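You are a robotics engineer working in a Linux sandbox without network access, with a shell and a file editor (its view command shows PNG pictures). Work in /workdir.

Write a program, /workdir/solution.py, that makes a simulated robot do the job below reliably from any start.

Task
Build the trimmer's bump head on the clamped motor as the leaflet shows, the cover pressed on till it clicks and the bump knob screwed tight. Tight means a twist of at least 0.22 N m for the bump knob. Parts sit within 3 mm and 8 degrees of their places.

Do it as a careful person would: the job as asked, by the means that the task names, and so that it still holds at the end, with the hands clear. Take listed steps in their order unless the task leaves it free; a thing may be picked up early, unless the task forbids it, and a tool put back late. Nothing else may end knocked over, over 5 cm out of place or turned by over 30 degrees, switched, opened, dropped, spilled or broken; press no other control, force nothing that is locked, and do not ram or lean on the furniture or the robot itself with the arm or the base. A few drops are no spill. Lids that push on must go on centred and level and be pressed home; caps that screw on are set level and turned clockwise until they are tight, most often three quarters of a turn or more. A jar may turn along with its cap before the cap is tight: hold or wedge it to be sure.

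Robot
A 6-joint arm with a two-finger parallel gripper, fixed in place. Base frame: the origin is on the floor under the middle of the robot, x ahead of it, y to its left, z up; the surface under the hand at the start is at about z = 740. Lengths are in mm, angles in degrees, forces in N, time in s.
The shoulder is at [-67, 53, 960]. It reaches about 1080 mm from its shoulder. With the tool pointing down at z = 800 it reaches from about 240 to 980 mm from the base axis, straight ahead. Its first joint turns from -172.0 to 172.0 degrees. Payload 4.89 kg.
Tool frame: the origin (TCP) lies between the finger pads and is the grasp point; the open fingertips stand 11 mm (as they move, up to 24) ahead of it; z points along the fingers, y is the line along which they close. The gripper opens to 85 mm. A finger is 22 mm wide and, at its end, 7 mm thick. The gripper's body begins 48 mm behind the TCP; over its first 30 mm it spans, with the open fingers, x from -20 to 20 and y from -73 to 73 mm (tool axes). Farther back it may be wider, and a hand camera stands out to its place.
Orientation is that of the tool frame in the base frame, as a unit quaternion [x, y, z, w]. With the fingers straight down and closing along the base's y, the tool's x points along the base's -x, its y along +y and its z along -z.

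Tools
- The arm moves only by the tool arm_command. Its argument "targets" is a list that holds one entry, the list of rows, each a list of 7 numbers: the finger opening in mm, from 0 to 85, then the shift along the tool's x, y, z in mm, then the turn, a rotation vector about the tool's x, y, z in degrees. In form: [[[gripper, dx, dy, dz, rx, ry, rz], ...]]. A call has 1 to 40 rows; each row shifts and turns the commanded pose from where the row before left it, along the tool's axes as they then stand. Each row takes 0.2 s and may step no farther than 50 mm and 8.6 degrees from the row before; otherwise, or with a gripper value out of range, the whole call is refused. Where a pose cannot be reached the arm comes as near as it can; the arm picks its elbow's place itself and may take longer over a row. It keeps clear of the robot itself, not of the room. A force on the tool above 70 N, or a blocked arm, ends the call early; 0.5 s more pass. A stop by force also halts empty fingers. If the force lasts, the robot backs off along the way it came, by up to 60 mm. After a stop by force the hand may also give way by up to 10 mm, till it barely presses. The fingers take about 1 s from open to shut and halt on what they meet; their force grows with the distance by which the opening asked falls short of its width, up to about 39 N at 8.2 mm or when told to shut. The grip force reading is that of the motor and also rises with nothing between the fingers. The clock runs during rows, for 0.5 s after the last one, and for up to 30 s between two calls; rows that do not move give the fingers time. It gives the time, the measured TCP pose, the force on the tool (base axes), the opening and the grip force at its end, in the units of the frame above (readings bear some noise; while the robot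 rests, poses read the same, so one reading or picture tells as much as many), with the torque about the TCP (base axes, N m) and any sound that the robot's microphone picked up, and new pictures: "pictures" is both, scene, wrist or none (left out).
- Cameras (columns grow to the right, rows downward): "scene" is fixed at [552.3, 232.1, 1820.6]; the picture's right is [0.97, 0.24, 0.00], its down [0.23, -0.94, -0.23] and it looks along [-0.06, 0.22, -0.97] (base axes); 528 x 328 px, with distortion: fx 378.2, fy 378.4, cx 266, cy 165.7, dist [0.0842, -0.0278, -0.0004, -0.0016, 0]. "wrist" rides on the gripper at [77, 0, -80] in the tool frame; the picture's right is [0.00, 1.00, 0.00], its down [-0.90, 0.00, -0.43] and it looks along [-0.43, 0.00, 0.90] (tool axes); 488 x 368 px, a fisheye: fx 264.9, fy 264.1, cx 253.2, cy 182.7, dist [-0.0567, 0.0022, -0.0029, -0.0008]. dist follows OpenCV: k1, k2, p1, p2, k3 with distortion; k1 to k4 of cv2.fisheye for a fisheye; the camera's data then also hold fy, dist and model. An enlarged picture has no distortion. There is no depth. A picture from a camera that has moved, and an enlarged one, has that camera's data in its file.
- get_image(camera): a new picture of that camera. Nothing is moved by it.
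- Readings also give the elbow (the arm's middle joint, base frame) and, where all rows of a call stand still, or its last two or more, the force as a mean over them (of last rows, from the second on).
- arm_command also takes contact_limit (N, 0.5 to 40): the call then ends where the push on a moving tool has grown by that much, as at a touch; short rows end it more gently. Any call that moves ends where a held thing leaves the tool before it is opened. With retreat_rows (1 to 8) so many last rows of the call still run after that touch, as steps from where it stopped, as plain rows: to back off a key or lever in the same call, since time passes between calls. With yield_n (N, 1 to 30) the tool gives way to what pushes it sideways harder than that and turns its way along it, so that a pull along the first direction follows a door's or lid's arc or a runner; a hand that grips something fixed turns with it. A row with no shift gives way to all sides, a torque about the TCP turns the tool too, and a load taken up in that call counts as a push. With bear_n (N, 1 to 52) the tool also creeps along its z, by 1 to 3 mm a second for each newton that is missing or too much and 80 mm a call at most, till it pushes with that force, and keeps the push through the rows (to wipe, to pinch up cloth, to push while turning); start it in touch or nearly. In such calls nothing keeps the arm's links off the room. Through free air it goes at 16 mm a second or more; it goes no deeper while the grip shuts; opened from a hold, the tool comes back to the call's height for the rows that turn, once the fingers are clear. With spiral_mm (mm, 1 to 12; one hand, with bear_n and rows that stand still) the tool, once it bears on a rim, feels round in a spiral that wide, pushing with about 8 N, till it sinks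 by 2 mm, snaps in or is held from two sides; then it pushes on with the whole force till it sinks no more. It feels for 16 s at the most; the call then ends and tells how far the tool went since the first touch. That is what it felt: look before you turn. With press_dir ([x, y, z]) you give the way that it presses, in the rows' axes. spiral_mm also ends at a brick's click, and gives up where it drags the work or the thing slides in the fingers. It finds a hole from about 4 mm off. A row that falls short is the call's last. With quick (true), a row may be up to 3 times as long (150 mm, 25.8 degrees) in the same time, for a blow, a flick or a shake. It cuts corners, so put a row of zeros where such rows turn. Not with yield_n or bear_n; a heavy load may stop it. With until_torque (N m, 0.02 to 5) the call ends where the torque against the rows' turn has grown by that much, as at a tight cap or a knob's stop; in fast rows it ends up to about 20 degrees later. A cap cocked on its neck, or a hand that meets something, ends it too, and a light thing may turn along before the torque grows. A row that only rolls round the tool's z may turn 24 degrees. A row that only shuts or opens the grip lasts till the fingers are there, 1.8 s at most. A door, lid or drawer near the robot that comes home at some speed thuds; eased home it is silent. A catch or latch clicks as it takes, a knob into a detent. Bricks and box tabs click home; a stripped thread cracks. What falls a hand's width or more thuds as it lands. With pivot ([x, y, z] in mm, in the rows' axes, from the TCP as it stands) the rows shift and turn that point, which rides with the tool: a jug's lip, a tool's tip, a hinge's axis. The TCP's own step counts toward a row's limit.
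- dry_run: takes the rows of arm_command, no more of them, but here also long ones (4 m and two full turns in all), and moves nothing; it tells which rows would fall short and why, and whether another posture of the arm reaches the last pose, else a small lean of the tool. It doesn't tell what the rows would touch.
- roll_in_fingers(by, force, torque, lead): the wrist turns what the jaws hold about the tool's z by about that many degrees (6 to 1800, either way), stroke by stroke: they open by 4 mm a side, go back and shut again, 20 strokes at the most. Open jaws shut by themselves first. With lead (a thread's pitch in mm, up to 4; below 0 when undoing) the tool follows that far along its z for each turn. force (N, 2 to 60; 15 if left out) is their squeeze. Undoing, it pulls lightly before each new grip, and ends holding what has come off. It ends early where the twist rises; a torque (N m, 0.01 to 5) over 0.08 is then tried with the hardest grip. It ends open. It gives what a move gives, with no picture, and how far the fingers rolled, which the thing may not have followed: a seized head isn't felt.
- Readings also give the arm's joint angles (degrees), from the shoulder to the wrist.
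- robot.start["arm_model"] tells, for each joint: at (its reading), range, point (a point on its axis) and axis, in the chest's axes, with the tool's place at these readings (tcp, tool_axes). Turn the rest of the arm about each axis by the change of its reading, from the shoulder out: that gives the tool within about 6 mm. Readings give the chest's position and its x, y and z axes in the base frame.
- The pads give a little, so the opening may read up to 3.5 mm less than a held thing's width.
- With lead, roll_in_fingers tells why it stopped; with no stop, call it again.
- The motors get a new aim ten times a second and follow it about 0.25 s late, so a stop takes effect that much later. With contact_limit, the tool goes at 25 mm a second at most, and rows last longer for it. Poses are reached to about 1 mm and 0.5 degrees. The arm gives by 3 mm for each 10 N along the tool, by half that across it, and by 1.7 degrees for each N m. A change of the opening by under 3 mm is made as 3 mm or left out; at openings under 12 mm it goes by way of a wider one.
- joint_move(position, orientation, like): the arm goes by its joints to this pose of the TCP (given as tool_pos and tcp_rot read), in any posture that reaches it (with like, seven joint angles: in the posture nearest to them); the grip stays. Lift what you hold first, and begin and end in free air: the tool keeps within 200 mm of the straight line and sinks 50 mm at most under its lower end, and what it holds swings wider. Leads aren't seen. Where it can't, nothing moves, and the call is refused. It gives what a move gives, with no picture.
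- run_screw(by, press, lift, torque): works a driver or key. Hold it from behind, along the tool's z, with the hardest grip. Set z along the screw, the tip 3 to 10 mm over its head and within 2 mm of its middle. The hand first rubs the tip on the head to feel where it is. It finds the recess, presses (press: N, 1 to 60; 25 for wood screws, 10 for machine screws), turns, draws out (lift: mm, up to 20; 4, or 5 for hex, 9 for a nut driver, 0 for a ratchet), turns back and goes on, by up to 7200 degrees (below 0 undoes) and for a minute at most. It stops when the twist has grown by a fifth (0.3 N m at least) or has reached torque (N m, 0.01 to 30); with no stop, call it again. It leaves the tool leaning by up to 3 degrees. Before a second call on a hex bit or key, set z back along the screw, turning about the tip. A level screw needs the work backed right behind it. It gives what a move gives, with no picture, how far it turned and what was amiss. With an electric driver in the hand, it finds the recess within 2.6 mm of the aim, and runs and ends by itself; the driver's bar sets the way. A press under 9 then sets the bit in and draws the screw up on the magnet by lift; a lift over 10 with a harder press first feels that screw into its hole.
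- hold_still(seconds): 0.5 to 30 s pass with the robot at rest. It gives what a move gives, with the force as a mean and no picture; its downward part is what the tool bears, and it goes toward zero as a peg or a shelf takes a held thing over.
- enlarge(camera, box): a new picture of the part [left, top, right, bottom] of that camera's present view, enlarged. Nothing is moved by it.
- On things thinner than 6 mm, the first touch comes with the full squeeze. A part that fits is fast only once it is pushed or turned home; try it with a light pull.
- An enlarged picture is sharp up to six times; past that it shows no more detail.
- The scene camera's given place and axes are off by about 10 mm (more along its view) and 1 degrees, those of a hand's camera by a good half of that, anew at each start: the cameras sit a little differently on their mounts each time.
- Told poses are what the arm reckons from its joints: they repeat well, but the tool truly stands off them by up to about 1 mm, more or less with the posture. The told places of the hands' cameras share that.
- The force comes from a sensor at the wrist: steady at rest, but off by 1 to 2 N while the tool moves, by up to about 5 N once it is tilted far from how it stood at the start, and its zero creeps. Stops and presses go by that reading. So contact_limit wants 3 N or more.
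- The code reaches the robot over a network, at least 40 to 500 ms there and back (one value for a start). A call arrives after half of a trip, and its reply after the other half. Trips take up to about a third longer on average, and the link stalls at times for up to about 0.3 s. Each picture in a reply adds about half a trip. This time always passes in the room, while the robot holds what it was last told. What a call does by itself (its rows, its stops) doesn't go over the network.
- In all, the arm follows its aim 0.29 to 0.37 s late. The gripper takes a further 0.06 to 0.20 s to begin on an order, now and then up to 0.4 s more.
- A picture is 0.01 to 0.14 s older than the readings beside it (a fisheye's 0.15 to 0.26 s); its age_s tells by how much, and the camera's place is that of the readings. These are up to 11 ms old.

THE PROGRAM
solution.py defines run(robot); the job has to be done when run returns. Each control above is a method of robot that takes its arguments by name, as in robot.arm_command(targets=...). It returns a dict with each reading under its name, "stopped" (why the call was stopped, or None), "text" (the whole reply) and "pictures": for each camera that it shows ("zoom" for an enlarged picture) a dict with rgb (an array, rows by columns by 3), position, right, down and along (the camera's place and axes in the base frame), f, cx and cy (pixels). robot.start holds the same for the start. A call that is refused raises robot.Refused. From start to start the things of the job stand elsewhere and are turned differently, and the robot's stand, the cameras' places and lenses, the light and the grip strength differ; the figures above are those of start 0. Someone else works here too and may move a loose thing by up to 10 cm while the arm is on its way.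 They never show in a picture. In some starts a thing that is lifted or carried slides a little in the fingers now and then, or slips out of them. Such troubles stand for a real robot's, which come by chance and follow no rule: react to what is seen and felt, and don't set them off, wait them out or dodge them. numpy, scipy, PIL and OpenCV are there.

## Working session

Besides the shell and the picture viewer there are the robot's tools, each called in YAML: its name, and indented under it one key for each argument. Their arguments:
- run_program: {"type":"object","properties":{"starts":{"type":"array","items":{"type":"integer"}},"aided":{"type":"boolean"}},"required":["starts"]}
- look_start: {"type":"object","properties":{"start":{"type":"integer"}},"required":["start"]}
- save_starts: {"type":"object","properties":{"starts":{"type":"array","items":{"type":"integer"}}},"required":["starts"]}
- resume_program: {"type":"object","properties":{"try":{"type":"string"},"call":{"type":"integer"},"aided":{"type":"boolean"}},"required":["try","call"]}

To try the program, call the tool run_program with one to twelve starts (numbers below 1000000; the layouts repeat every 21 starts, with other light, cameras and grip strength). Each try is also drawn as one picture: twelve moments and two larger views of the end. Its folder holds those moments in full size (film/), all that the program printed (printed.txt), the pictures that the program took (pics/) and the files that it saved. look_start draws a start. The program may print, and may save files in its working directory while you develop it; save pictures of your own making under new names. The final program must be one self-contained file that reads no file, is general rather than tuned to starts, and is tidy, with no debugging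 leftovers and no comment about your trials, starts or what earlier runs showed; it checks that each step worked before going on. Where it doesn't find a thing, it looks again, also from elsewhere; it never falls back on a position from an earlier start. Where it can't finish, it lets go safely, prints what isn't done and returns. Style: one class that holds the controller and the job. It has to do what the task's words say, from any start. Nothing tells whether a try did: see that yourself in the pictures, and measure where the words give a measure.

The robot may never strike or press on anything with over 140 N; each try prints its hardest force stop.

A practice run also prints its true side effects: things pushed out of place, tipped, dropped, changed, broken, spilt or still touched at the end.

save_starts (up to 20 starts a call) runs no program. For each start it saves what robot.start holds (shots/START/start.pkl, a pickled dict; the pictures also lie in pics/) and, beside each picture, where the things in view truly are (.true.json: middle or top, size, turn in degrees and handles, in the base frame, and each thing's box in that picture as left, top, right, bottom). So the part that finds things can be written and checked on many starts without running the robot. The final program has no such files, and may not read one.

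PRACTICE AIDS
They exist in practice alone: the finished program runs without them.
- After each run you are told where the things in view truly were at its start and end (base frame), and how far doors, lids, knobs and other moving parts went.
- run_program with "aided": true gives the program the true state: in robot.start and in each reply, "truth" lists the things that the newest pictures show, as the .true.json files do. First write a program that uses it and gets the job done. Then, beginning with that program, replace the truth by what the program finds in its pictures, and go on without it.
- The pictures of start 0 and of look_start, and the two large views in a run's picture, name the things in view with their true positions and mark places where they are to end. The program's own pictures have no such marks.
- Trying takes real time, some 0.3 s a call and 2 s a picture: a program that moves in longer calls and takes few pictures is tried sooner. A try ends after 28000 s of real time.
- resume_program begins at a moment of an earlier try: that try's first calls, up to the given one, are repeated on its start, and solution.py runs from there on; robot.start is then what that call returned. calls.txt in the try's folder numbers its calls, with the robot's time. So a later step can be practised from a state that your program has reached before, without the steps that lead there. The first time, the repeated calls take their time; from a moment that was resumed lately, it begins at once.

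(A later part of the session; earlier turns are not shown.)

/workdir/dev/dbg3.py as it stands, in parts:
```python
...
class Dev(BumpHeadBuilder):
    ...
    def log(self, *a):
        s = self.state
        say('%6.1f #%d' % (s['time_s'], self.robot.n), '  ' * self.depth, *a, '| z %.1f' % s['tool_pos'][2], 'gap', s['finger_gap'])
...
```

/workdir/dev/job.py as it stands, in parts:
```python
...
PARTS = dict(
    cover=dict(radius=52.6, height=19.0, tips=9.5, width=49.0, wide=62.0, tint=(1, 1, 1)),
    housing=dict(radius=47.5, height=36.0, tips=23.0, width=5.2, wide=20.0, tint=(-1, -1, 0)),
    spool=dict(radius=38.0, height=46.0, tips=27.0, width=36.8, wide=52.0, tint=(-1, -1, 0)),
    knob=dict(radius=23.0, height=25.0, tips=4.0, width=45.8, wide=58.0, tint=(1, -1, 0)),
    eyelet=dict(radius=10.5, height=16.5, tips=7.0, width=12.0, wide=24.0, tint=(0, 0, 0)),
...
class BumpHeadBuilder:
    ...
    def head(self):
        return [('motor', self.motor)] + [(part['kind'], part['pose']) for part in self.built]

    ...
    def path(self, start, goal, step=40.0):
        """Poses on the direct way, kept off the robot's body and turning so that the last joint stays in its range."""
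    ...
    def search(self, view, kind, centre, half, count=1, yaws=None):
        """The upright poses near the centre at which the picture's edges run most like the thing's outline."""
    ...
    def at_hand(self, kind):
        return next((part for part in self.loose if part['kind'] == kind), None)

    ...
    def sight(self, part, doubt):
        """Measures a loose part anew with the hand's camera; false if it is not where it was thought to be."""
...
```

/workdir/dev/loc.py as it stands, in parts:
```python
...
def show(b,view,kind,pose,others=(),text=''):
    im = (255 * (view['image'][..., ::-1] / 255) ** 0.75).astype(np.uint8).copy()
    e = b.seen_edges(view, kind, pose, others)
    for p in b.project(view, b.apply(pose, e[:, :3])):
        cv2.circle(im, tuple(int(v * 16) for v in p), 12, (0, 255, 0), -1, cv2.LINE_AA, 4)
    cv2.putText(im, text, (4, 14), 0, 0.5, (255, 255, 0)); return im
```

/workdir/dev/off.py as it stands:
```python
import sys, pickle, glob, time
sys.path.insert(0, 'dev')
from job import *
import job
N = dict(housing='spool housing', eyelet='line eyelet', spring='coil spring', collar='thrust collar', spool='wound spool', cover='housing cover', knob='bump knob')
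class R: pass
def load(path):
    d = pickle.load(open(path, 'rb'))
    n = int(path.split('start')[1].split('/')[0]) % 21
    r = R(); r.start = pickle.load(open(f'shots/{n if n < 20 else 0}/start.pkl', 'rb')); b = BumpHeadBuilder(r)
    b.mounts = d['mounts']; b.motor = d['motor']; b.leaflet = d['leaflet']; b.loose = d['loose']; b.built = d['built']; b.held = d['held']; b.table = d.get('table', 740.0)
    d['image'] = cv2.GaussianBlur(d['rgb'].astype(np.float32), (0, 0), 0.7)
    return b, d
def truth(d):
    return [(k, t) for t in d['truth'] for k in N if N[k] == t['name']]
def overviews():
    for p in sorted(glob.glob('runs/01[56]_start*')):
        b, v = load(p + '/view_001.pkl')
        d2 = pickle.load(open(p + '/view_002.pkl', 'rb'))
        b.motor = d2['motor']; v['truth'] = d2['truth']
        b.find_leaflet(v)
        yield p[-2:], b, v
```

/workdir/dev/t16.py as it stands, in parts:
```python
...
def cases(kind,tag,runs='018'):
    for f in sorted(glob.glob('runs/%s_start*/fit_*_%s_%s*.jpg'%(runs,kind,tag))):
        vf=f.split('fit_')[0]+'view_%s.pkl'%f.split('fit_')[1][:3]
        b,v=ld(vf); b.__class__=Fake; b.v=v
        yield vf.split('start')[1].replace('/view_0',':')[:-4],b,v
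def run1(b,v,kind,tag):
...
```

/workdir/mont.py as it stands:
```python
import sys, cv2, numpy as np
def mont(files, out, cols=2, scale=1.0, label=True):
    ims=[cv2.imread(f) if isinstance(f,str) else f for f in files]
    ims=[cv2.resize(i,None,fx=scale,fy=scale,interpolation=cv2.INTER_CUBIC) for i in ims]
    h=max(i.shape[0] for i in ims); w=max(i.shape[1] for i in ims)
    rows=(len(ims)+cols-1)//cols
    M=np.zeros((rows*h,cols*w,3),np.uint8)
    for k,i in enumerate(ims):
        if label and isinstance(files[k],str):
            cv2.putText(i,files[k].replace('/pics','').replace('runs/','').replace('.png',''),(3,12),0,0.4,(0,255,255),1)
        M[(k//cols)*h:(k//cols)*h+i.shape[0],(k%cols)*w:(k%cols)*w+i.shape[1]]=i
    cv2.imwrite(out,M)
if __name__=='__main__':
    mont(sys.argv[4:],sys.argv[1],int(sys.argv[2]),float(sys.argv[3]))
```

```bash
cd /workdir; cat dev/dbg3.py dev/drop.py; cat dev/t9.py | head -50
```

```text
import pickle, os, time, traceback
NAMES = dict(housing='spool housing', eyelet='line eyelet', spring='coil spring', collar='thrust collar', spool='wound spool', cover='housing cover', knob='bump knob')
LOG = []
LIMIT = 900
def say(*a):
    with open('log.txt', 'a') as f: print(*a, file=f)
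class Spy:
    def __init__(s, robot, n=0): s.r = robot; s.n = n; s.start = robot.start; s.Refused = robot.Refused; s.last_truth = None
    def __getattr__(s, name):
        f = getattr(s.r, name)
        def g(**k):
            s.n += 1
            if s.n > LIMIT: raise TimeoutError('call limit')
            out = f(**k)
            if out.get('truth') is not None: s.last_truth = out['truth']
            if 'tool_pos' in out and 'touch' not in str(k.get('x')) and (out['stopped'] or out.get('heard') or name == 'roll_in_fingers' or 'short' in out['text']):
                extra = [l for l in out['text'].split('\n') if not l.startswith(('time', 'tool', 'tcp', 'contact', 'torque', 'finger', 'joint', 'elbow', 'chest', 'truth', 'mean'))]
                say('      #%d' % s.n, [e[:150].split(';')[0].replace('the force on the tool changed by as much as was asked', 'touch') for e in extra], out['tool_pos'], 'F', out['contact_force'], 'gap', out['finger_gap'])
            return out
        return g
def fmt(T):
    return '[%.1f %.1f %.1f | %.1f %.1f %.1f]' % (*T[:3, 3], *BumpHeadBuilder.turn_of(T))
class Dev(BumpHeadBuilder):
    k = 0; tag = ''; depth = 0
    def log(self, *a):
        s = self.state
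        say('%6.1f #%d' % (s['time_s'], self.robot.n), '  ' * self.depth, *a, '| z %.1f' % s['tool_pos'][2], 'gap', s['finger_gap'])
    def true(self, kind, near):
        T = [t for t in self.robot.last_truth or [] if t['name'] == NAMES.get(kind)]
        if not T: return ''
        t = min(T, key=lambda t: np.linalg.norm(np.array(t['centre']) - near))
        return 'true-est %s tilt %s yaw %s' % (np.round(np.array(t['centre']) - near, 1).tolist(), t['tilt'], t['yaw'])
    def make_view(self, picture, camera):
        v = super().make_view(picture, camera)
        self.k += 1; v['id'] = self.k
        d = dict(v, image=None, rgb=np.asarray(picture['rgb']), mounts=dict(self.mounts), tag=self.tag, motor=self.motor, leaflet=self.leaflet, clutter=None if self.clutter is None else self.clutter.data[::3], loose=self.loose, built=self.built, held=self.held, trail=self.trail, table=self.table, opening=self.opening, truth=self.robot.last_truth, call=self.robot.n, shoulder=self.shoulder, lens=self.lens)
        pickle.dump(d, open('view_%03d.pkl' % self.k, 'wb'))
        return v
    def draw(self, view, kind, pose, others=(), text='', more=''):
        if view['image'].shape[1] > 600: return
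        im = (255 * (view['image'][..., ::-1] / 255) ** 0.75).astype(np.uint8).copy()
        if pose is not None:
            e = self.seen_edges(view, kind, pose, others)
            for p in self.project(view, self.apply(pose, e[:, :3])):
                cv2.circle(im, tuple(int(v * 16) for v in p), 12, (0, 255, 0), -1, cv2.LINE_AA, 4)
        cv2.putText(im, text, (4, 480), 0, 0.5, (255, 255, 0))
        cv2.imwrite('fit_%03d_%s_%s%s.jpg' % (view['id'], kind, self.tag, more), im)
    def refine_motor(self, views, spans):
        q = super().refine_motor(views, spans)
        if spans[0] == 5: self.log('motor q %.2f' % q, len(views), 'mount', fmt(self.mounts['wrist']), 'at', fmt(self.motor))
        return q
    def locate(self, view, kind, guesses, doubt, spread, *a, **k):
        m, P = super().locate(view, kind, guesses, doubt, spread, *a, **k)
        if self.tag == 'examine':
            self.last_view = view
            return m, P
        self.draw(view, kind, P, self.head(), 'm %.2f' % m)
        if P is not None:
            ax = a[0] if a else np.eye(4); mv = ax[:3, :3].T @ (self.middle(kind, P) - self.middle(kind, guesses[len(guesses) // 2 if self.tag == 'sight' else 0]))
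            self.log(self.tag, kind, 'v%d' % view['id'], 'm %.2f' % m, 'moved', np.round(mv, 1).tolist(), 'tilt %.0f' % np.degrees(np.arccos(np.clip(P[2, 2], -1, 1))), self.true(kind, self.middle(kind, P)))
        return m, P
    def note(self, kind, m, P):
        super().note(kind, m, P)
        if self.tag == 'examine': self.draw(self.last_view, kind, P, self.head(), 'm %.2f' % m)
        if P is not None and (self.built or m < 1.2 or self.tag != 'take_stock'):
            self.log('note', self.tag, kind, 'v%d' % self.k, 'm %.2f' % m, 'tilt %.0f' % np.degrees(np.arccos(np.clip(P[2, 2], -1, 1))), np.round(self.middle(kind, P)).tolist(), self.true(kind, self.middle(kind, P)))
    def plan_grip(self, part):
        g = super().plan_grip(part)
        T = part['pose'] @ g['pose']; lean = np.degrees(np.arctan2(-T[2, 0], T[2, 2]) - np.pi)
        if self.tag == 'pick' and (T[2, 2] > -0.96 or g['room'] < 6 or not g['proper']):
            self.log('grip', part['kind'], 'twist %.0f lean %.0f room %.1f proper %s' % (self.twist(T), self.wrap(lean), g['room'], g['proper']))
        return g
    def lower(self, seat, *a):
        r = super().lower(seat, *a)
        self.log('lowered', self.held['kind'], r, fmt(self.inv(seat) @ self.tool @ self.held['in_hand']))
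        return r
    def twist_felt(self):
        r = super().twist_felt(); LOG.append(r); return r
    def knob_is_tight(self, g):
        del LOG[:]; r = super().knob_is_tight(g); self.log('tight', r, len(LOG), sorted(LOG)[-6:]); return r
    def find_leaflet(self, view):
        super().find_leaflet(view); self.log('leaflet', None if self.leaflet is None else fmt(self.inv(self.motor) @ self.leaflet))
def traced(name):
    def g(self, *a, **k):
        tag, self.tag = self.tag, name
        self.depth += 1
        try:
            r = getattr(super(Traced, self), name)(*a, **k)
        finally:
            self.depth -= 1; self.tag = tag
        if name not in ('sight', 'measure_held', 'hover', 'inspect', 'pick', 'take_stock', 'examine') or r is False or (r is None and name not in ('take_stock', 'examine')):
            self.log(name, *[x for x in a if isinstance(x, str)], '->', r if r is None or isinstance(r, (bool, np.bool_)) else 'ok')
        return r
    return g
class Traced(Dev): pass
for _n in ('take_stock', 'survey', 'scan', 'look_on_head', 'look_round_head', 'examine', 'sight', 'measure_held', 'pick', 'set_down', 'hover', 'press_cover', 'screw_knob', 'inspect', 'install'):
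    if hasattr(Dev, _n): setattr(Traced, _n, traced(_n))
def run(robot):
    b = Traced(Spy(robot))
    try:
        b.build()
        print('built', len(b.built), 'calls', b.robot.n)
    except Exception:
        print(traceback.format_exc())

class Dropper(Traced):
    """Lets each part go once on its way to the head, to practise the recovery."""
    drop = None
    def put_on(self, kind, seat):
        if self.drop is not None:
            d, self.drop = self.drop, None
            way = (self.tool @ self.held['in_hand'] - seat)[:2, 3]; way /= np.linalg.norm(way)
            a = self.rng.uniform(-0.5, 0.5); way = np.array([[np.cos(a), -np.sin(a)], [np.sin(a), np.cos(a)]]) @ way
            pose = self.tool @ self.held['in_hand']
            pose = self.frame((*(seat[:2, 3] + d * way), self.table + (100 if kind == 'eyelet' else 131)), (0, 0, self.yaw_of(pose) + self.wrap(self.bearing(seat[:3, 3]) - self.bearing(pose[:3, 3]))))
            self.travel(pose @ self.inv(self.held['in_hand']))
            held, self.held = self.held, None
            self.trail.append(pose[:3, 3])
            self.jaws(min(85, held['width'] + 25)); self.state = self.robot.hold_still(seconds=1.0)
            self.log('DROP', kind, 'd %.0f' % d)
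            self.face(self.apply(self.motor, (0, 0, 30)), 330); self.tag = 'dropped'; self.close_up(self.apply(self.motor, (0, 0, 30)), 200); self.tag = 'install'
            for t in self.robot.last_truth:
                if t['name'] == NAMES[kind]:
                    q = self.apply(self.inv(self.motor), t['centre'])
                    self.log('LANDED', kind, 'v%d' % self.k, 'r %.0f z %.0f tilt %s' % (np.hypot(*q[:2]), q[2], t['tilt']), np.round(q[:2]))
            raise InterruptedError('let go')
        return super().put_on(kind, seat)
    def build(self):
        global LIMIT
        self.rng = np.random.default_rng(int(abs(self.robot.start['pictures']['scene']['rgb'].astype(np.int64).sum())))
        self.prepare()
        skip = set()
        for kind, place in STEPS:
            if kind in skip: continue
            R = PARTS[kind]['radius']
            if self.rng.random() < CHANCE[kind]:
                self.drop = self.rng.uniform(4, dict(eyelet=25, housing=80).get(kind, 45 + R))
            LIMIT = self.robot.n + 260
            try:
                self.install(kind, self.seat_of(kind, place))
                self.log('RESULT', kind, 'ok')
            except Exception as e:
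                LIMIT += 60; self.depth = 0
                self.log('RESULT', kind, 'FAILED', repr(e) if isinstance(e, (RuntimeError, TimeoutError)) else traceback.format_exc())
                if kind == 'housing': return
                if kind == 'spring': skip.add('collar')
                try:
                    if self.held: self.set_down()
                except Exception: self.held = None
                self.lift(max(1, TRAVEL - self.tool[2, 3])); self.trail = []; self.drop = None
CHANCE = dict(housing=0.3, eyelet=0.4, spring=0.7, collar=0.7, spool=0.8, cover=0.8, knob=0.8)
def run(robot):
    b = Dropper(Spy(robot))
    try:
        b.build()
        print('built', len(b.built), 'calls', b.robot.n)
    except Exception:
        print(traceback.format_exc())
from off import *
sys.path.insert(0,'.')
from mont import mont
ims=[]
for n,b,v in overviews():
    T=truth(v); t0=time.time()
    k=[t for kk,t in T if kk=='cover'][0]['centre']; P=b.search(v,'cover',(*k[:2],740),40)[0][1]; d=P[:2,3]-k[:2]
    ms=[]; orig=b.note
    def note(kind,m,P): ms.append('%s%.2f'%(kind[:3],m)); orig(kind,m,P)
    b.note=note
    b.take_stock(v,b.motor[:3,3],500)
    out=[]
    for p in b.loose:
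        near=min(T,key=lambda kt:np.hypot(*(p['pose'][:2,3]-d-kt[1]['centre'][:2])))
        out.append('%s%.0f'%('' if near[0]==p['kind'] else '!!!',np.hypot(*(p['pose'][:2,3]-d-near[1]['centre'][:2]))))
    t1=time.time()
    b.find_clutter(v)
    fal=[]
    b.missing=lambda kind:True

    print(n,len(b.loose),*out,*ms,'%.0fs'%(t1-t0),'false',*fal,flush=True)
    im,steps=b.plan_view(v,b.motor[:3,3],650,3.4,740); im=im[...,::-1].astype(np.uint8).copy()
    for q in (b.clutter.data[::7] if b.clutter else []): cv2.circle(im,tuple(((q-b.motor[:2,3]+650)/3.4).astype(int).tolist()),0,(255,0,0))
    ims.append(im)
mont(ims,'v/plans.png',5)
```

```bash
cd /workdir; export OMP_NUM_THREADS=1 OPENBLAS_NUM_THREADS=1; (timeout 500 python3 dev/t16.py knob > v/t16.txt 2>&1 &) ; timeout 550 python3 dev/t9.py 2>&1 | cut -c1-170 | tail -25; cat v/t16.txt
```

```text
42 8 1 10 15 12 5 5 4 4 cov1.75 hou1.67 spo1.82 kno1.52 eye1.70 eye1.62 col1.75 spr1.74 10s false
43 8 1 3 6 4 4 5 4 5 cov1.80 hou1.73 spo1.76 kno1.53 eye1.67 eye1.70 col1.77 spr1.70 11s false
44 8 2 5 10 10 8 9 7 8 cov1.48 hou1.41 spo1.63 kno1.43 eye1.73 eye1.72 col1.80 spr1.73 10s false
45 8 1 3 5 4 4 4 5 5 cov1.74 hou1.73 spo1.82 kno1.70 eye1.78 eye1.69 col1.69 spr1.62 11s false
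46 8 1 6 10 12 3 3 8 7 cov1.90 hou1.45 spo1.78 kno1.51 eye1.78 eye1.67 col1.64 spr1.63 10s false
47 8 0 2 3 2 2 1 3 2 cov1.78 hou1.70 spo1.84 kno1.44 eye1.70 eye1.60 col1.83 spr1.55 11s false
48 8 1 3 2 6 6 4 6 4 cov1.79 hou1.73 spo1.71 kno1.54 eye1.66 eye1.72 col1.78 spr1.68 11s false
49 8 2 5 7 8 3 3 7 11 cov1.78 hou1.67 spo1.80 kno1.77 eye1.71 eye1.71 col1.88 spr1.73 12s false
50 8 1 4 8 13 11 6 14 6 cov1.77 hou1.46 spo1.63 kno1.25 eye1.69 eye1.74 col1.66 spr1.71 12s false
51 8 1 3 5 6 2 3 4 3 cov1.91 hou1.76 spo1.79 kno1.58 eye1.70 eye1.65 col1.77 spr1.61 11s false
52 8 0 5 8 10 7 2 5 4 cov1.86 hou1.69 spo1.74 kno1.56 eye1.77 eye1.61 col1.72 spr1.76 11s false
53 8 1 4 6 6 6 4 5 7 cov1.76 hou1.57 spo1.73 kno1.63 eye1.72 eye1.69 col1.75 spr1.80 10s false
54 8 0 7 16 10 4 4 11 5 cov1.66 hou1.36 spo1.65 kno1.48 eye1.57 eye1.69 col1.57 spr1.69 10s false
55 8 0 1 5 4 3 3 2 3 cov1.72 hou1.70 spo1.76 kno1.44 eye1.67 eye1.62 col1.80 spr1.53 11s false
56 8 1 5 7 8 5 6 6 6 cov1.81 hou1.72 spo1.83 kno1.43 eye1.72 eye1.58 col1.75 spr1.65 11s false
57 8 1 6 16 16 10 5 13 6 cov1.86 hou1.73 spo1.80 kno1.73 eye1.60 eye1.69 col1.94 spr1.84 10s false
58 8 1 2 2 3 0 0 5 1 cov1.78 hou1.67 spo1.85 kno1.62 eye1.67 eye1.72 col1.68 spr1.86 10s false
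59 8 2 13 15 16 13 8 9 8 cov1.36 hou1.51 spo1.76 kno1.54 eye1.69 eye1.74 col1.81 spr1.47 10s false
60 8 1 4 1 2 2 2 1 3 cov1.75 hou1.68 spo1.78 kno1.59 eye1.81 eye1.74 col1.82 spr1.72 10s false
61 8 1 4 3 4 2 3 3 4 cov1.78 hou1.76 spo1.83 kno1.57 eye1.65 eye1.53 col1.86 spr1.66 10s false
knob sight 0.83 1.04 1.10 1.11 1.19 1.22 med 1.36 | worst ['60:57', '52:66', '53:59'] err mean [0.2 0.  0.6] sd [1.1 0.6 0.5]
knob measure_held 1.02 1.02 1.04 1.11 1.17 1.18 med 1.36 | worst ['54:61', '54:62', '55:58'] err mean [-0.3 -0.3  0.9] sd [1.  0.7 0.8]
knob inspect 1.30 1.33 1.35 1.36 1.37 1.40 med 1.39 | worst ['59:67', '53:62', '52:69'] err mean [-0.3 -0.3  0.6] sd [1.2 0.7 0.6]
```

```bash
cd /workdir; export OMP_NUM_THREADS=1 OPENBLAS_NUM_THREADS=1; cat dev/loc.py; cat > dev/t23.py <<'E'
from t16 import *
sys.path.insert(0,'.')
from mont import mont
want=sys.argv[2].split(',')
ims=[]
for tag in ('sight','measure_held','inspect'):
  for name,b,v in cases(sys.argv[1],tag):
    if name in want:
        m,pose,e=run1(b,v,sys.argv[1],tag)
        print(name,tag,m,e)
        ims.append(show(b,v,sys.argv[1],pose,b.head(),'%s %.2f'%(name,m)))
mont(ims,'v/a.png',3)
E
python3 dev/t23.py knob 60:57,52:66,53:59,54:61,54:62,55:58
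```

```text
import sys; sys.path.insert(0,'dev')
from off import *
import types
def edge_field(image):
    gx, gy = (cv2.Sobel(np.sqrt(image + 4), -1, *d) / 8 for d in ((1, 0), (0, 1)))
    c, s, energy = (cv2.GaussianBlur(v.sum(axis=2), (0, 0), 0.8) for v in (gx * gx - gy * gy, 2 * gx * gy, gx * gx + gy * gy))
    return c / (energy + FLOOR), s / (energy + FLOOR)
FLOOR=0.04
def draw_edges(self, view, edges, pose):
    pixels = self.project(view, self.apply(pose, edges[:, :3]))
    tangent = self.project(view, self.apply(pose, edges[:, :3] + 0.1 * edges[:, 3:])) - pixels
    return pixels, tangent / (np.linalg.norm(tangent, axis=1, keepdims=True) + 1e-9)
def agreement(self, view, kind, pose, others=()):
    edges = self.seen_edges(view, kind, pose, others)
    if len(edges) <= 12: return 0.0
    pixels, tangent = draw_edges(self, view, edges, pose)
    def step(a, b):
        grid = pixels[:, None] + np.linspace(-3, 3, 5)[:, None] * b[:, None]
        sides = [cv2.remap(view['image'], (grid + side * a[:, None]).astype(np.float32), None, cv2.INTER_LINEAR) for side in (-1.5, 1.5)]
        return ((sides[1] - sides[0]).mean(axis=1) ** 2).sum(axis=1)
    normal = tangent[:, ::-1] * (-1, 1)
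    across, along = step(normal, tangent), 4 * step(tangent, normal / 2)
    return float(np.mean((across - along) / (across + along + 36)))
def locate(self, view, kind, guesses, doubt, spread, others=(), axes=None, tries=6):
    """doubt: half-widths along the three axes, one of them zero."""
    axes = np.eye(4) if axes is None else axes
    scale = view['f'] / np.linalg.norm(self.camera(view)[:3, 3] - guesses[0][:3, 3])
    step = max(1.5 / scale, max(doubt) / 24)
    shrink = 1 / (step * scale)
    c, s = edge_field(cv2.resize(view['image'], None, fx=shrink, fy=shrink, interpolation=cv2.INTER_AREA))
    field = np.dstack([c, s])
    grid = np.stack(np.meshgrid(*[np.arange(-round(d / step), round(d / step) + 1) * step for d in doubt], indexing='ij'), axis=3)
    shifts = grid.reshape(-1, 3) @ axes[:3, :3].T
    peaks = []
    for pose in guesses:
        edges = self.seen_edges(view, kind, pose, others)
        if len(edges) > 12:
            pixels, (tx, ty) = draw_edges(self, view, edges, pose)[0], draw_edges(self, view, edges, pose)[1].T
            middle = self.middle(kind, pose)
            moves = self.project(view, middle + shifts) - self.project(view, middle)
            spots = ((pixels + moves[:, None] + 0.5) * shrink - 0.5).astype(np.float32)
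            score = (cv2.remap(field, spots, None, cv2.INTER_LINEAR) * np.c_[ty * ty - tx * tx, -2 * tx * ty]).sum(axis=2).mean(axis=1)
            for _ in range(3):
                best = score.argmax()
                peaks.append((score[best], self.frame(shifts[best]) @ pose))
                score[np.linalg.norm(moves - moves[best], axis=1) < 3.5 / shrink] = -1
    best = -1.0, None, 0
    for _, pose in sorted(peaks, key=lambda peak: -peak[0])[:tries]:
        T = axes.copy(); T[:3, 3] = self.middle(kind, pose)
        pose, q = self.fit([view], kind, pose, spread, self.spans(view, pose, 2 * step + 0.4), others, T)
        best = max(best, (agreement(self, view, kind, pose, others), pose, q), key=lambda match: match[0])
    return best
def ld(f):
    b,v=load(f); b.state=dict(tool_pos=v['tool'][:3,3],tcp_rot=Rotation.from_matrix(v['tool'][:3,:3]).as_quat(),finger_gap=v['gap'])
    return b,v
def show(b,view,kind,pose,others=(),text=''):
    im = (255 * (view['image'][..., ::-1] / 255) ** 0.75).astype(np.uint8).copy()
    e = b.seen_edges(view, kind, pose, others)
    for p in b.project(view, b.apply(pose, e[:, :3])):
        cv2.circle(im, tuple(int(v * 16) for v in p), 12, (0, 255, 0), -1, cv2.LINE_AA, 4)
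    cv2.putText(im, text, (4, 14), 0, 0.5, (255, 255, 0)); return im
52:66 sight 1.0415304713748443 [ 2.6 -0.1 -0.1]
53:59 sight 1.0964305005969552 [-0.4 -1.1  1.4]
60:57 sight 0.8312400378754603 [ 0.3 -0.5  0.6]
54:61 measure_held 1.0190539371293252 [0.9 0.2 0.2]
54:62 measure_held 1.0228806796817467 [ 0.6  0.2 -0.1]
55:58 measure_held 1.0407720751180611 [-1.9 -0.5  1.5]
```

View /workdir/v/a.png

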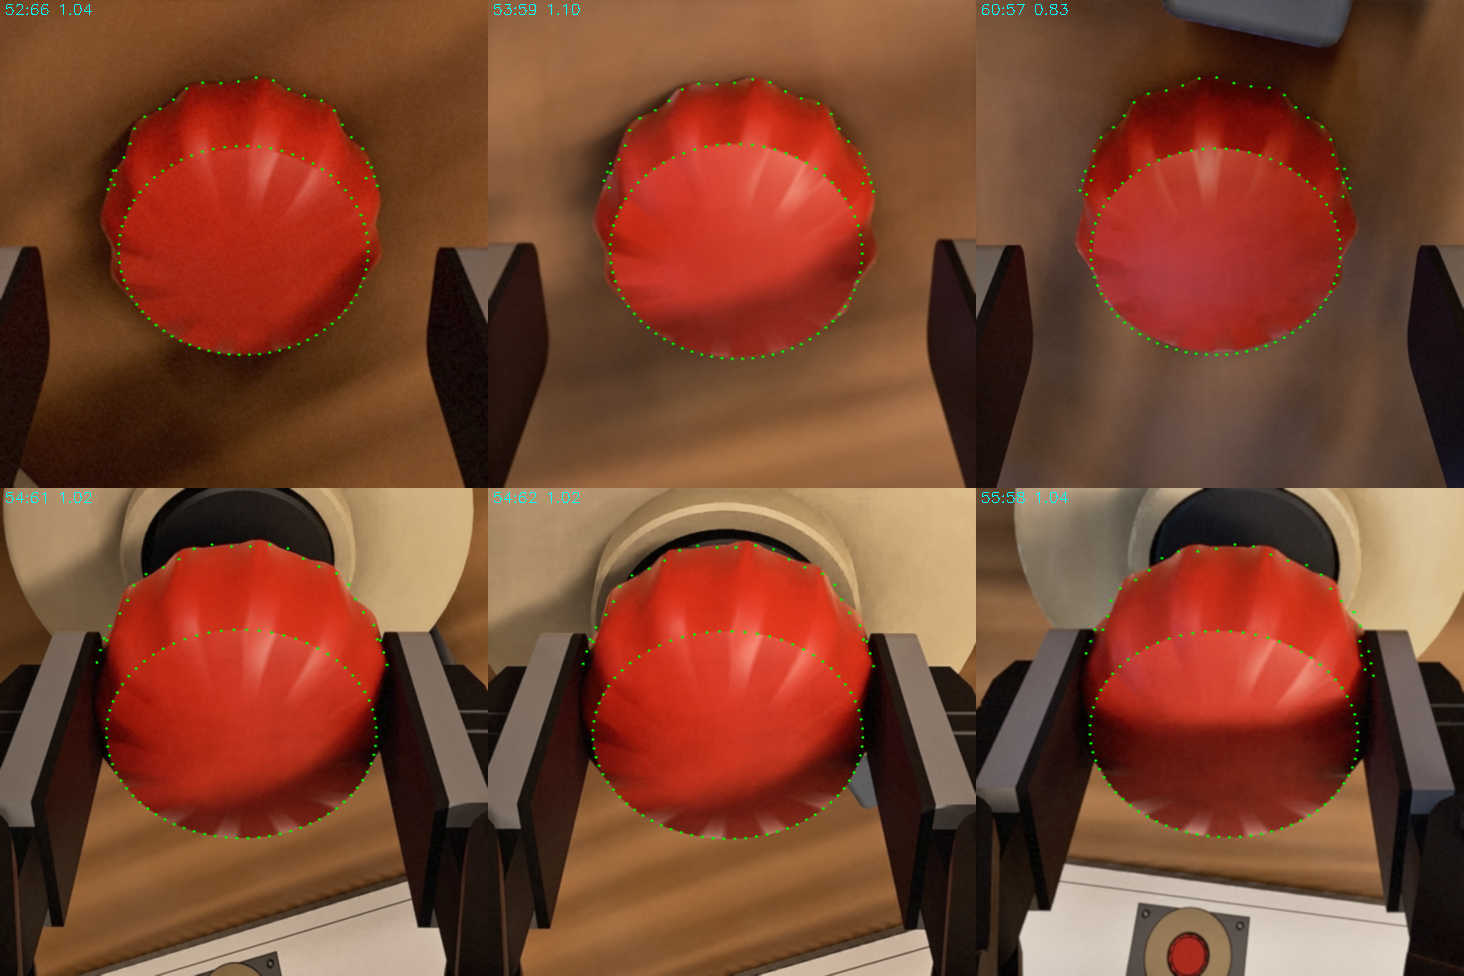

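```bash
cd /workdir; export OMP_NUM_THREADS=1 OPENBLAS_NUM_THREADS=1; cat > dev/t24.py <<'E'
# false merits: look for a part of another kind in sight views; and for the next part in inspect views
from t16 import *
from multiprocessing import Pool
def job(kind):
    cv2.setNumThreads(1)
    out=[]
    for other in PARTS:
        if other==kind or not 0.45<PARTS[other]['radius']/PARTS[kind]['radius']<2.3: continue
        ms=[]
        for i,(name,b,v) in enumerate(cases(other,'sight')):
            if i%3: continue
            p=b.at_hand(other)
            if p is None: continue
            part=dict(kind=kind,pose=p['pose']); b.loose=[part]
            b.sight(part,22); ms.append(b.res[0])
        out.append('%s %.2f/%.2f'%(other,np.median(ms),max(ms)))
    return kind,out
with Pool(2) as P:
    for r in P.map(job,list(PARTS),1): print(*r)
E
timeout 550 python3 dev/t24.py; timeout 500 python3 dev/t20.py 019 knob
```

```text
cover ['housing 0.48/0.77', 'spool 0.37/0.42']
housing ['cover 0.43/0.77', 'spool 0.25/0.33', 'knob 0.12/0.20']
spool ['cover 0.50/0.62', 'housing 0.33/0.57', 'knob 0.24/0.32']
knob ['cover 1.53/1.71', 'housing 0.38/0.42', 'spool 0.36/0.46', 'eyelet 0.05/0.21', 'collar 0.12/0.17']
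eyelet ['knob 0.34/0.49', 'collar 0.28/0.45', 'spring 0.49/0.64']
collar ['knob 0.32/0.45', 'eyelet 0.15/0.41', 'spring 0.84/0.91']
spring ['eyelet 0.22/0.38', 'collar 0.28/0.40']
knob TRUE 63:232=1.50(0/0,3) 64:394=1.12(174/180,1)
   false 72:163=0.68(121) 72:115=0.62(84) 72:101=0.62(98) 72:122=0.61(84) 66:183=0.57(72) 66:177=0.54(70) 71:151=0.54(79) 66:186=0.48(71) 12.0s
```

```bash
cd /workdir; grep -H "LANDED" runs/019_start*/log.txt | sed 's#runs/019_start##; s#/log.txt:##; s/| z.*//' | awk '{$2="";$3="";print}' | grep -E "z (5[0-9]|[6-9][0-9]|1[0-9][0-9]) "; ls runs/019_start64/ | grep -c .; ls runs/019_start*/fit_*look_on_head* | sed 's#runs/019_start##'
```

```text
63   LANDED spool v203 r 0 z 92 tilt 10 [-0. -0.]
64   LANDED spool v213 r 5 z 104 tilt 21 [1. 5.]
66   LANDED eyelet v28 r 22 z 64 tilt 180 [21. 8.]
66   LANDED spring v43 r 22 z 82 tilt 90 [21. 7.]
66   LANDED cover v102 r 62 z 59 tilt 75 [-58. -20.]
69   LANDED spring v38 r 27 z 65 tilt 90 [27. 5.]
691493.1   cover v268 r 10 z 94 tilt 5 [-10. -3.]
70   LANDED eyelet v30 r 32 z 62 tilt 180 [32. 1.]
70   LANDED eyelet v39 r 35 z 63 tilt 180 [35. 1.]
70   LANDED eyelet v39 r 29 z 63 tilt 0 [-29. 1.]
71   LANDED eyelet v47 r 47 z 70 tilt 0 [47. -1.]
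71   LANDED eyelet v47 r 19 z 63 tilt 0 [-19. -2.]
71   LANDED cover v123 r 40 z 91 tilt 39 [-39. -10.]
711068.7   knob v138 r 33 z 102 tilt 91 [33. 3.]
72   LANDED cover v77 r 7 z 101 tilt 14 [-6. 2.]
745
63/fit_119_collar_look_on_head.jpg
63/fit_147_collar_look_on_head.jpg
63/fit_167_collar_look_on_head.jpg
63/fit_221_spool_look_on_head.jpg
64/fit_060_spring_look_on_head.jpg
64/fit_093_spring_look_on_head.jpg
64/fit_115_spring_look_on_head.jpg
64/fit_138_spring_look_on_head.jpg
64/fit_159_spring_look_on_head.jpg
64/fit_182_spring_look_on_head.jpg
64/fit_205_spring_look_on_head.jpg
64/fit_221_spool_look_on_head.jpg
64/fit_251_spool_look_on_head.jpg
64/fit_266_spool_look_on_head.jpg
64/fit_295_spool_look_on_head.jpg
64/fit_310_spool_look_on_head.jpg
65/fit_028_housing_look_on_head.jpg
65/fit_053_housing_look_on_head.jpg
65/fit_068_housing_look_on_head.jpg
65/fit_083_housing_look_on_head.jpg
65/fit_094_housing_look_on_head.jpg
67/fit_032_housing_look_on_head.jpg
69/fit_091_spring_look_on_head.jpg
69/fit_133_spool_look_on_head.jpg
69/fit_150_spool_look_on_head.jpg
69/fit_167_spool_look_on_head.jpg
69/fit_198_spool_look_on_head.jpg
69/fit_229_spool_look_on_head.jpg
70/fit_072_eyelet_look_on_head.jpg
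70/fit_148_spool_look_on_head.jpg
70/fit_178_spool_look_on_head.jpg
70/fit_215_spool_look_on_head.jpg
71/fit_088_eyelet_look_on_head.jpg
```

```bash
cd /workdir; grep -n -B6 -A3 -E "F \[[^]]*(8[0-9]\.|7[0-9]\.)" runs/019_start71/log.txt | cut -c1-230 | head -40
```

```text
(no output)
```

```bash
cd /workdir; grep -i -n "hardest\|force stop" runs/019_start71/printed.txt | head; ls runs/019_start71 | grep -v "fit_\|view_"; python3 - <<'E'
import re
L=open('/workdir/runs/019_start71/log.txt').read().split('\n')
for i,l in enumerate(L):
    m=re.search(r'F \[(.*?)\]',l)
    if m and (max(abs(float(x)) for x in m[1].split(','))>25 or 'above' in l or 'block' in l):
        print(i,l[:260])
E
```

```text
calls.txt
film
film.png
log.txt
pics
printed.txt
solution.py
```

```bash
cd /workdir; tail -5 runs/019_start71/printed.txt | cut -c1-300; grep -n "#[0-9]* \[" runs/019_start71/log.txt | cut -c1-210 | head -30; grep -n -i "stop" runs/019_start71/calls.txt | cut -c1-200 | head
```

```text
Trouble with the knob: let go.
Trouble with the knob: the arm did not get where it was sent.
Trouble with the knob: the arm did not get where it was sent.
Trouble with the knob: the arm did not get where it was sent.
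built 6 calls 703
8:      #72 ['stopped in row 24: touch'] [690.2, 431.8, 837.5] F [-0.4, -0.2, 0.8] gap 5.3
27:      #126 ['stopped in row 28: touch'] [715.3, 437.1, 832.9] F [0.0, 0.7, 1.5] gap 12.1
40:      #154 ['stopped in row 20: touch'] [650.5, 326.2, 769.5] F [-0.4, 0.5, 0.3] gap 16.7
46:      #173 ['stopped in row 19: touch'] [646.6, 323.4, 771.2] F [-0.5, 0.0, 0.4] gap 16.7
58:      #205 ['stopped in row 20: touch'] [652.5, 323.3, 763.4] F [-2.6, -3.7, 3.7] gap 12.1
161:      #333 ['stopped in row 19: touch'] [575.7, 394.9, 771.2] F [0.4, -0.5, 0.7] gap 17.2
165:      #346 ['stopped in row 11: the held thing left the tool'] [635.1, 478.4, 877.6] F [0.2, 0.1, -0.3] gap 0.0
174:      #368 ['stopped in row 29: touch'] [651.9, 504.4, 833.9] F [-1.4, 2.3, 2.1] gap 12.1
183:      #402 ['stopped in row 16: touch'] [691.0, 478.8, 831.8] F [0.3, -0.2, 0.7] gap 19.6
192:      #433 ['stopped in row 37: touch'] [689.4, 478.1, 847.2] F [0.8, -0.8, 0.0] gap 23.5
201:      #450 ['stopped in row 4: the held thing left the tool'] [736.6, 606.0, 844.8] F [0.7, -0.6, -0.6] gap 0.0
209:      #479 ['stopped in row 18: touch'] [687.7, 476.4, 845.0] F [0.1, 0.2, 0.5] gap 37.6
236:      #531 ['out of reach, approached as far as the arm can: row 1 (row 1: joint 3 at its end (1 is at the shoulder)'] [605.9, 638.6, 898.8] F [2.2, 4.8, 0.4] gap 62.0
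343:      #697 ['stops so far: 1, the hardest at 82 N', 'stopped in row 1: the force on the tool passed its limit at 82 N (the readings are from after the stop)'] [734.5, 475.2, 840.5] F [2.8, 1.6, 3.9] gap 60.
```

```bash
cd /workdir; sed -n '232,238p;332,348p' runs/019_start71/log.txt | cut -c1-200; sed -n '692,699p' runs/019_start71/calls.txt | cut -c1-330
```

```text
1001.6 #521    pick -> False | z 885.1 gap 62.0
1011.8 #526        note examine cover v134 m 1.10 tilt 90 [407.0, 766.0, 793.0] true-est [248.3, -266.7, 38.1] tilt 39 yaw -169.0 | z 940.7 gap 85.1
1011.8 #526    scan cover -> None | z 940.7 gap 85.1
1011.8 #526      grip cover twist -40 lean 48 room 10.7 proper True | z 940.7 gap 85.1
      #531 ['out of reach, approached as far as the arm can: row 1 (row 1: joint 3 at its end (1 is at the shoulder)'] [605.9, 638.6, 898.8] F [2.2, 4.8, 0.4] gap 62.0
1028.1 #532        sight cover v135 m 0.89 moved [-11.0, -4.5, 0.0] tilt 90 true-est [259.3, -262.1, 38.1] tilt 39 yaw -169.0 | z 898.8 gap 62.0
1028.1 #532  RESULT cover FAILED RuntimeError('the cover is out of reach') | z 898.8 gap 62.0
1365.7 #679        sight knob v191 m 0.62 moved [4.3, -19.9, -0.2] tilt 82 true-est [-25.4, 66.0, 77.7] tilt 92 yaw -122.0 | z 832.2 gap 58.7
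1365.7 #679      sight -> False | z 832.2 gap 58.7
1365.7 #679    pick -> False | z 832.2 gap 58.7
1372.4 #683        note examine knob v193 m 1.48 tilt 98 [736.0, 434.0, 763.0] true-est [-22.5, 20.4, 79.3] tilt 92 yaw -122.0 | z 941.4 gap 84.7
1372.4 #684        note examine knob v194 m 1.64 tilt 90 [926.0, 204.0, 763.0] true-est [-213.1, 250.1, 79.4] tilt 92 yaw -122.0 | z 941.4 gap 84.7
1372.4 #685        note examine knob v195 m 1.46 tilt 90 [771.0, 495.0, 762.0] true-est [-58.5, -40.7, 79.5] tilt 92 yaw -122.0 | z 941.4 gap 84.7
1372.4 #685    scan knob -> None | z 941.4 gap 84.7
1372.4 #685      grip knob twist -65 lean 10 room 6.6 proper False | z 941.4 gap 84.7
1390.2 #689        sight knob v196 m 1.23 moved [-17.2, 2.3, 0.1] tilt 88 true-est [-41.3, -43.0, 79.4] tilt 92 yaw -122.0 | z 831.2 gap 58.7
1390.2 #689      grip knob twist 11 lean -28 room -13.6 proper False | z 831.2 gap 58.7
1401.5 #694      grip knob twist 11 lean -28 room -13.6 proper False | z 844.2 gap 58.7
      #697 ['stops so far: 1, the hardest at 82 N', 'stopped in row 1: the force on the tool passed its limit at 82 N (the readings are from after the stop)'] [734.5, 475.2, 840.5] F [2.8, 1.6, 3.9] g
1406.8 #698      grip knob twist 11 lean -28 room -13.6 proper False | z 859.9 gap 59.2
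1412.4 #702  RESULT knob FAILED RuntimeError('the knob could not be fitted') | z 843.2 gap 58.7
692 1398.8 s arm_command
693 1400.0 s arm_command
694 1401.5 s arm_command
695 1402.8 s arm_command
696 1404.0 s arm_command
697 1405.3 s arm_command
698 1406.8 s arm_command
699 1408.3 s arm_command
```

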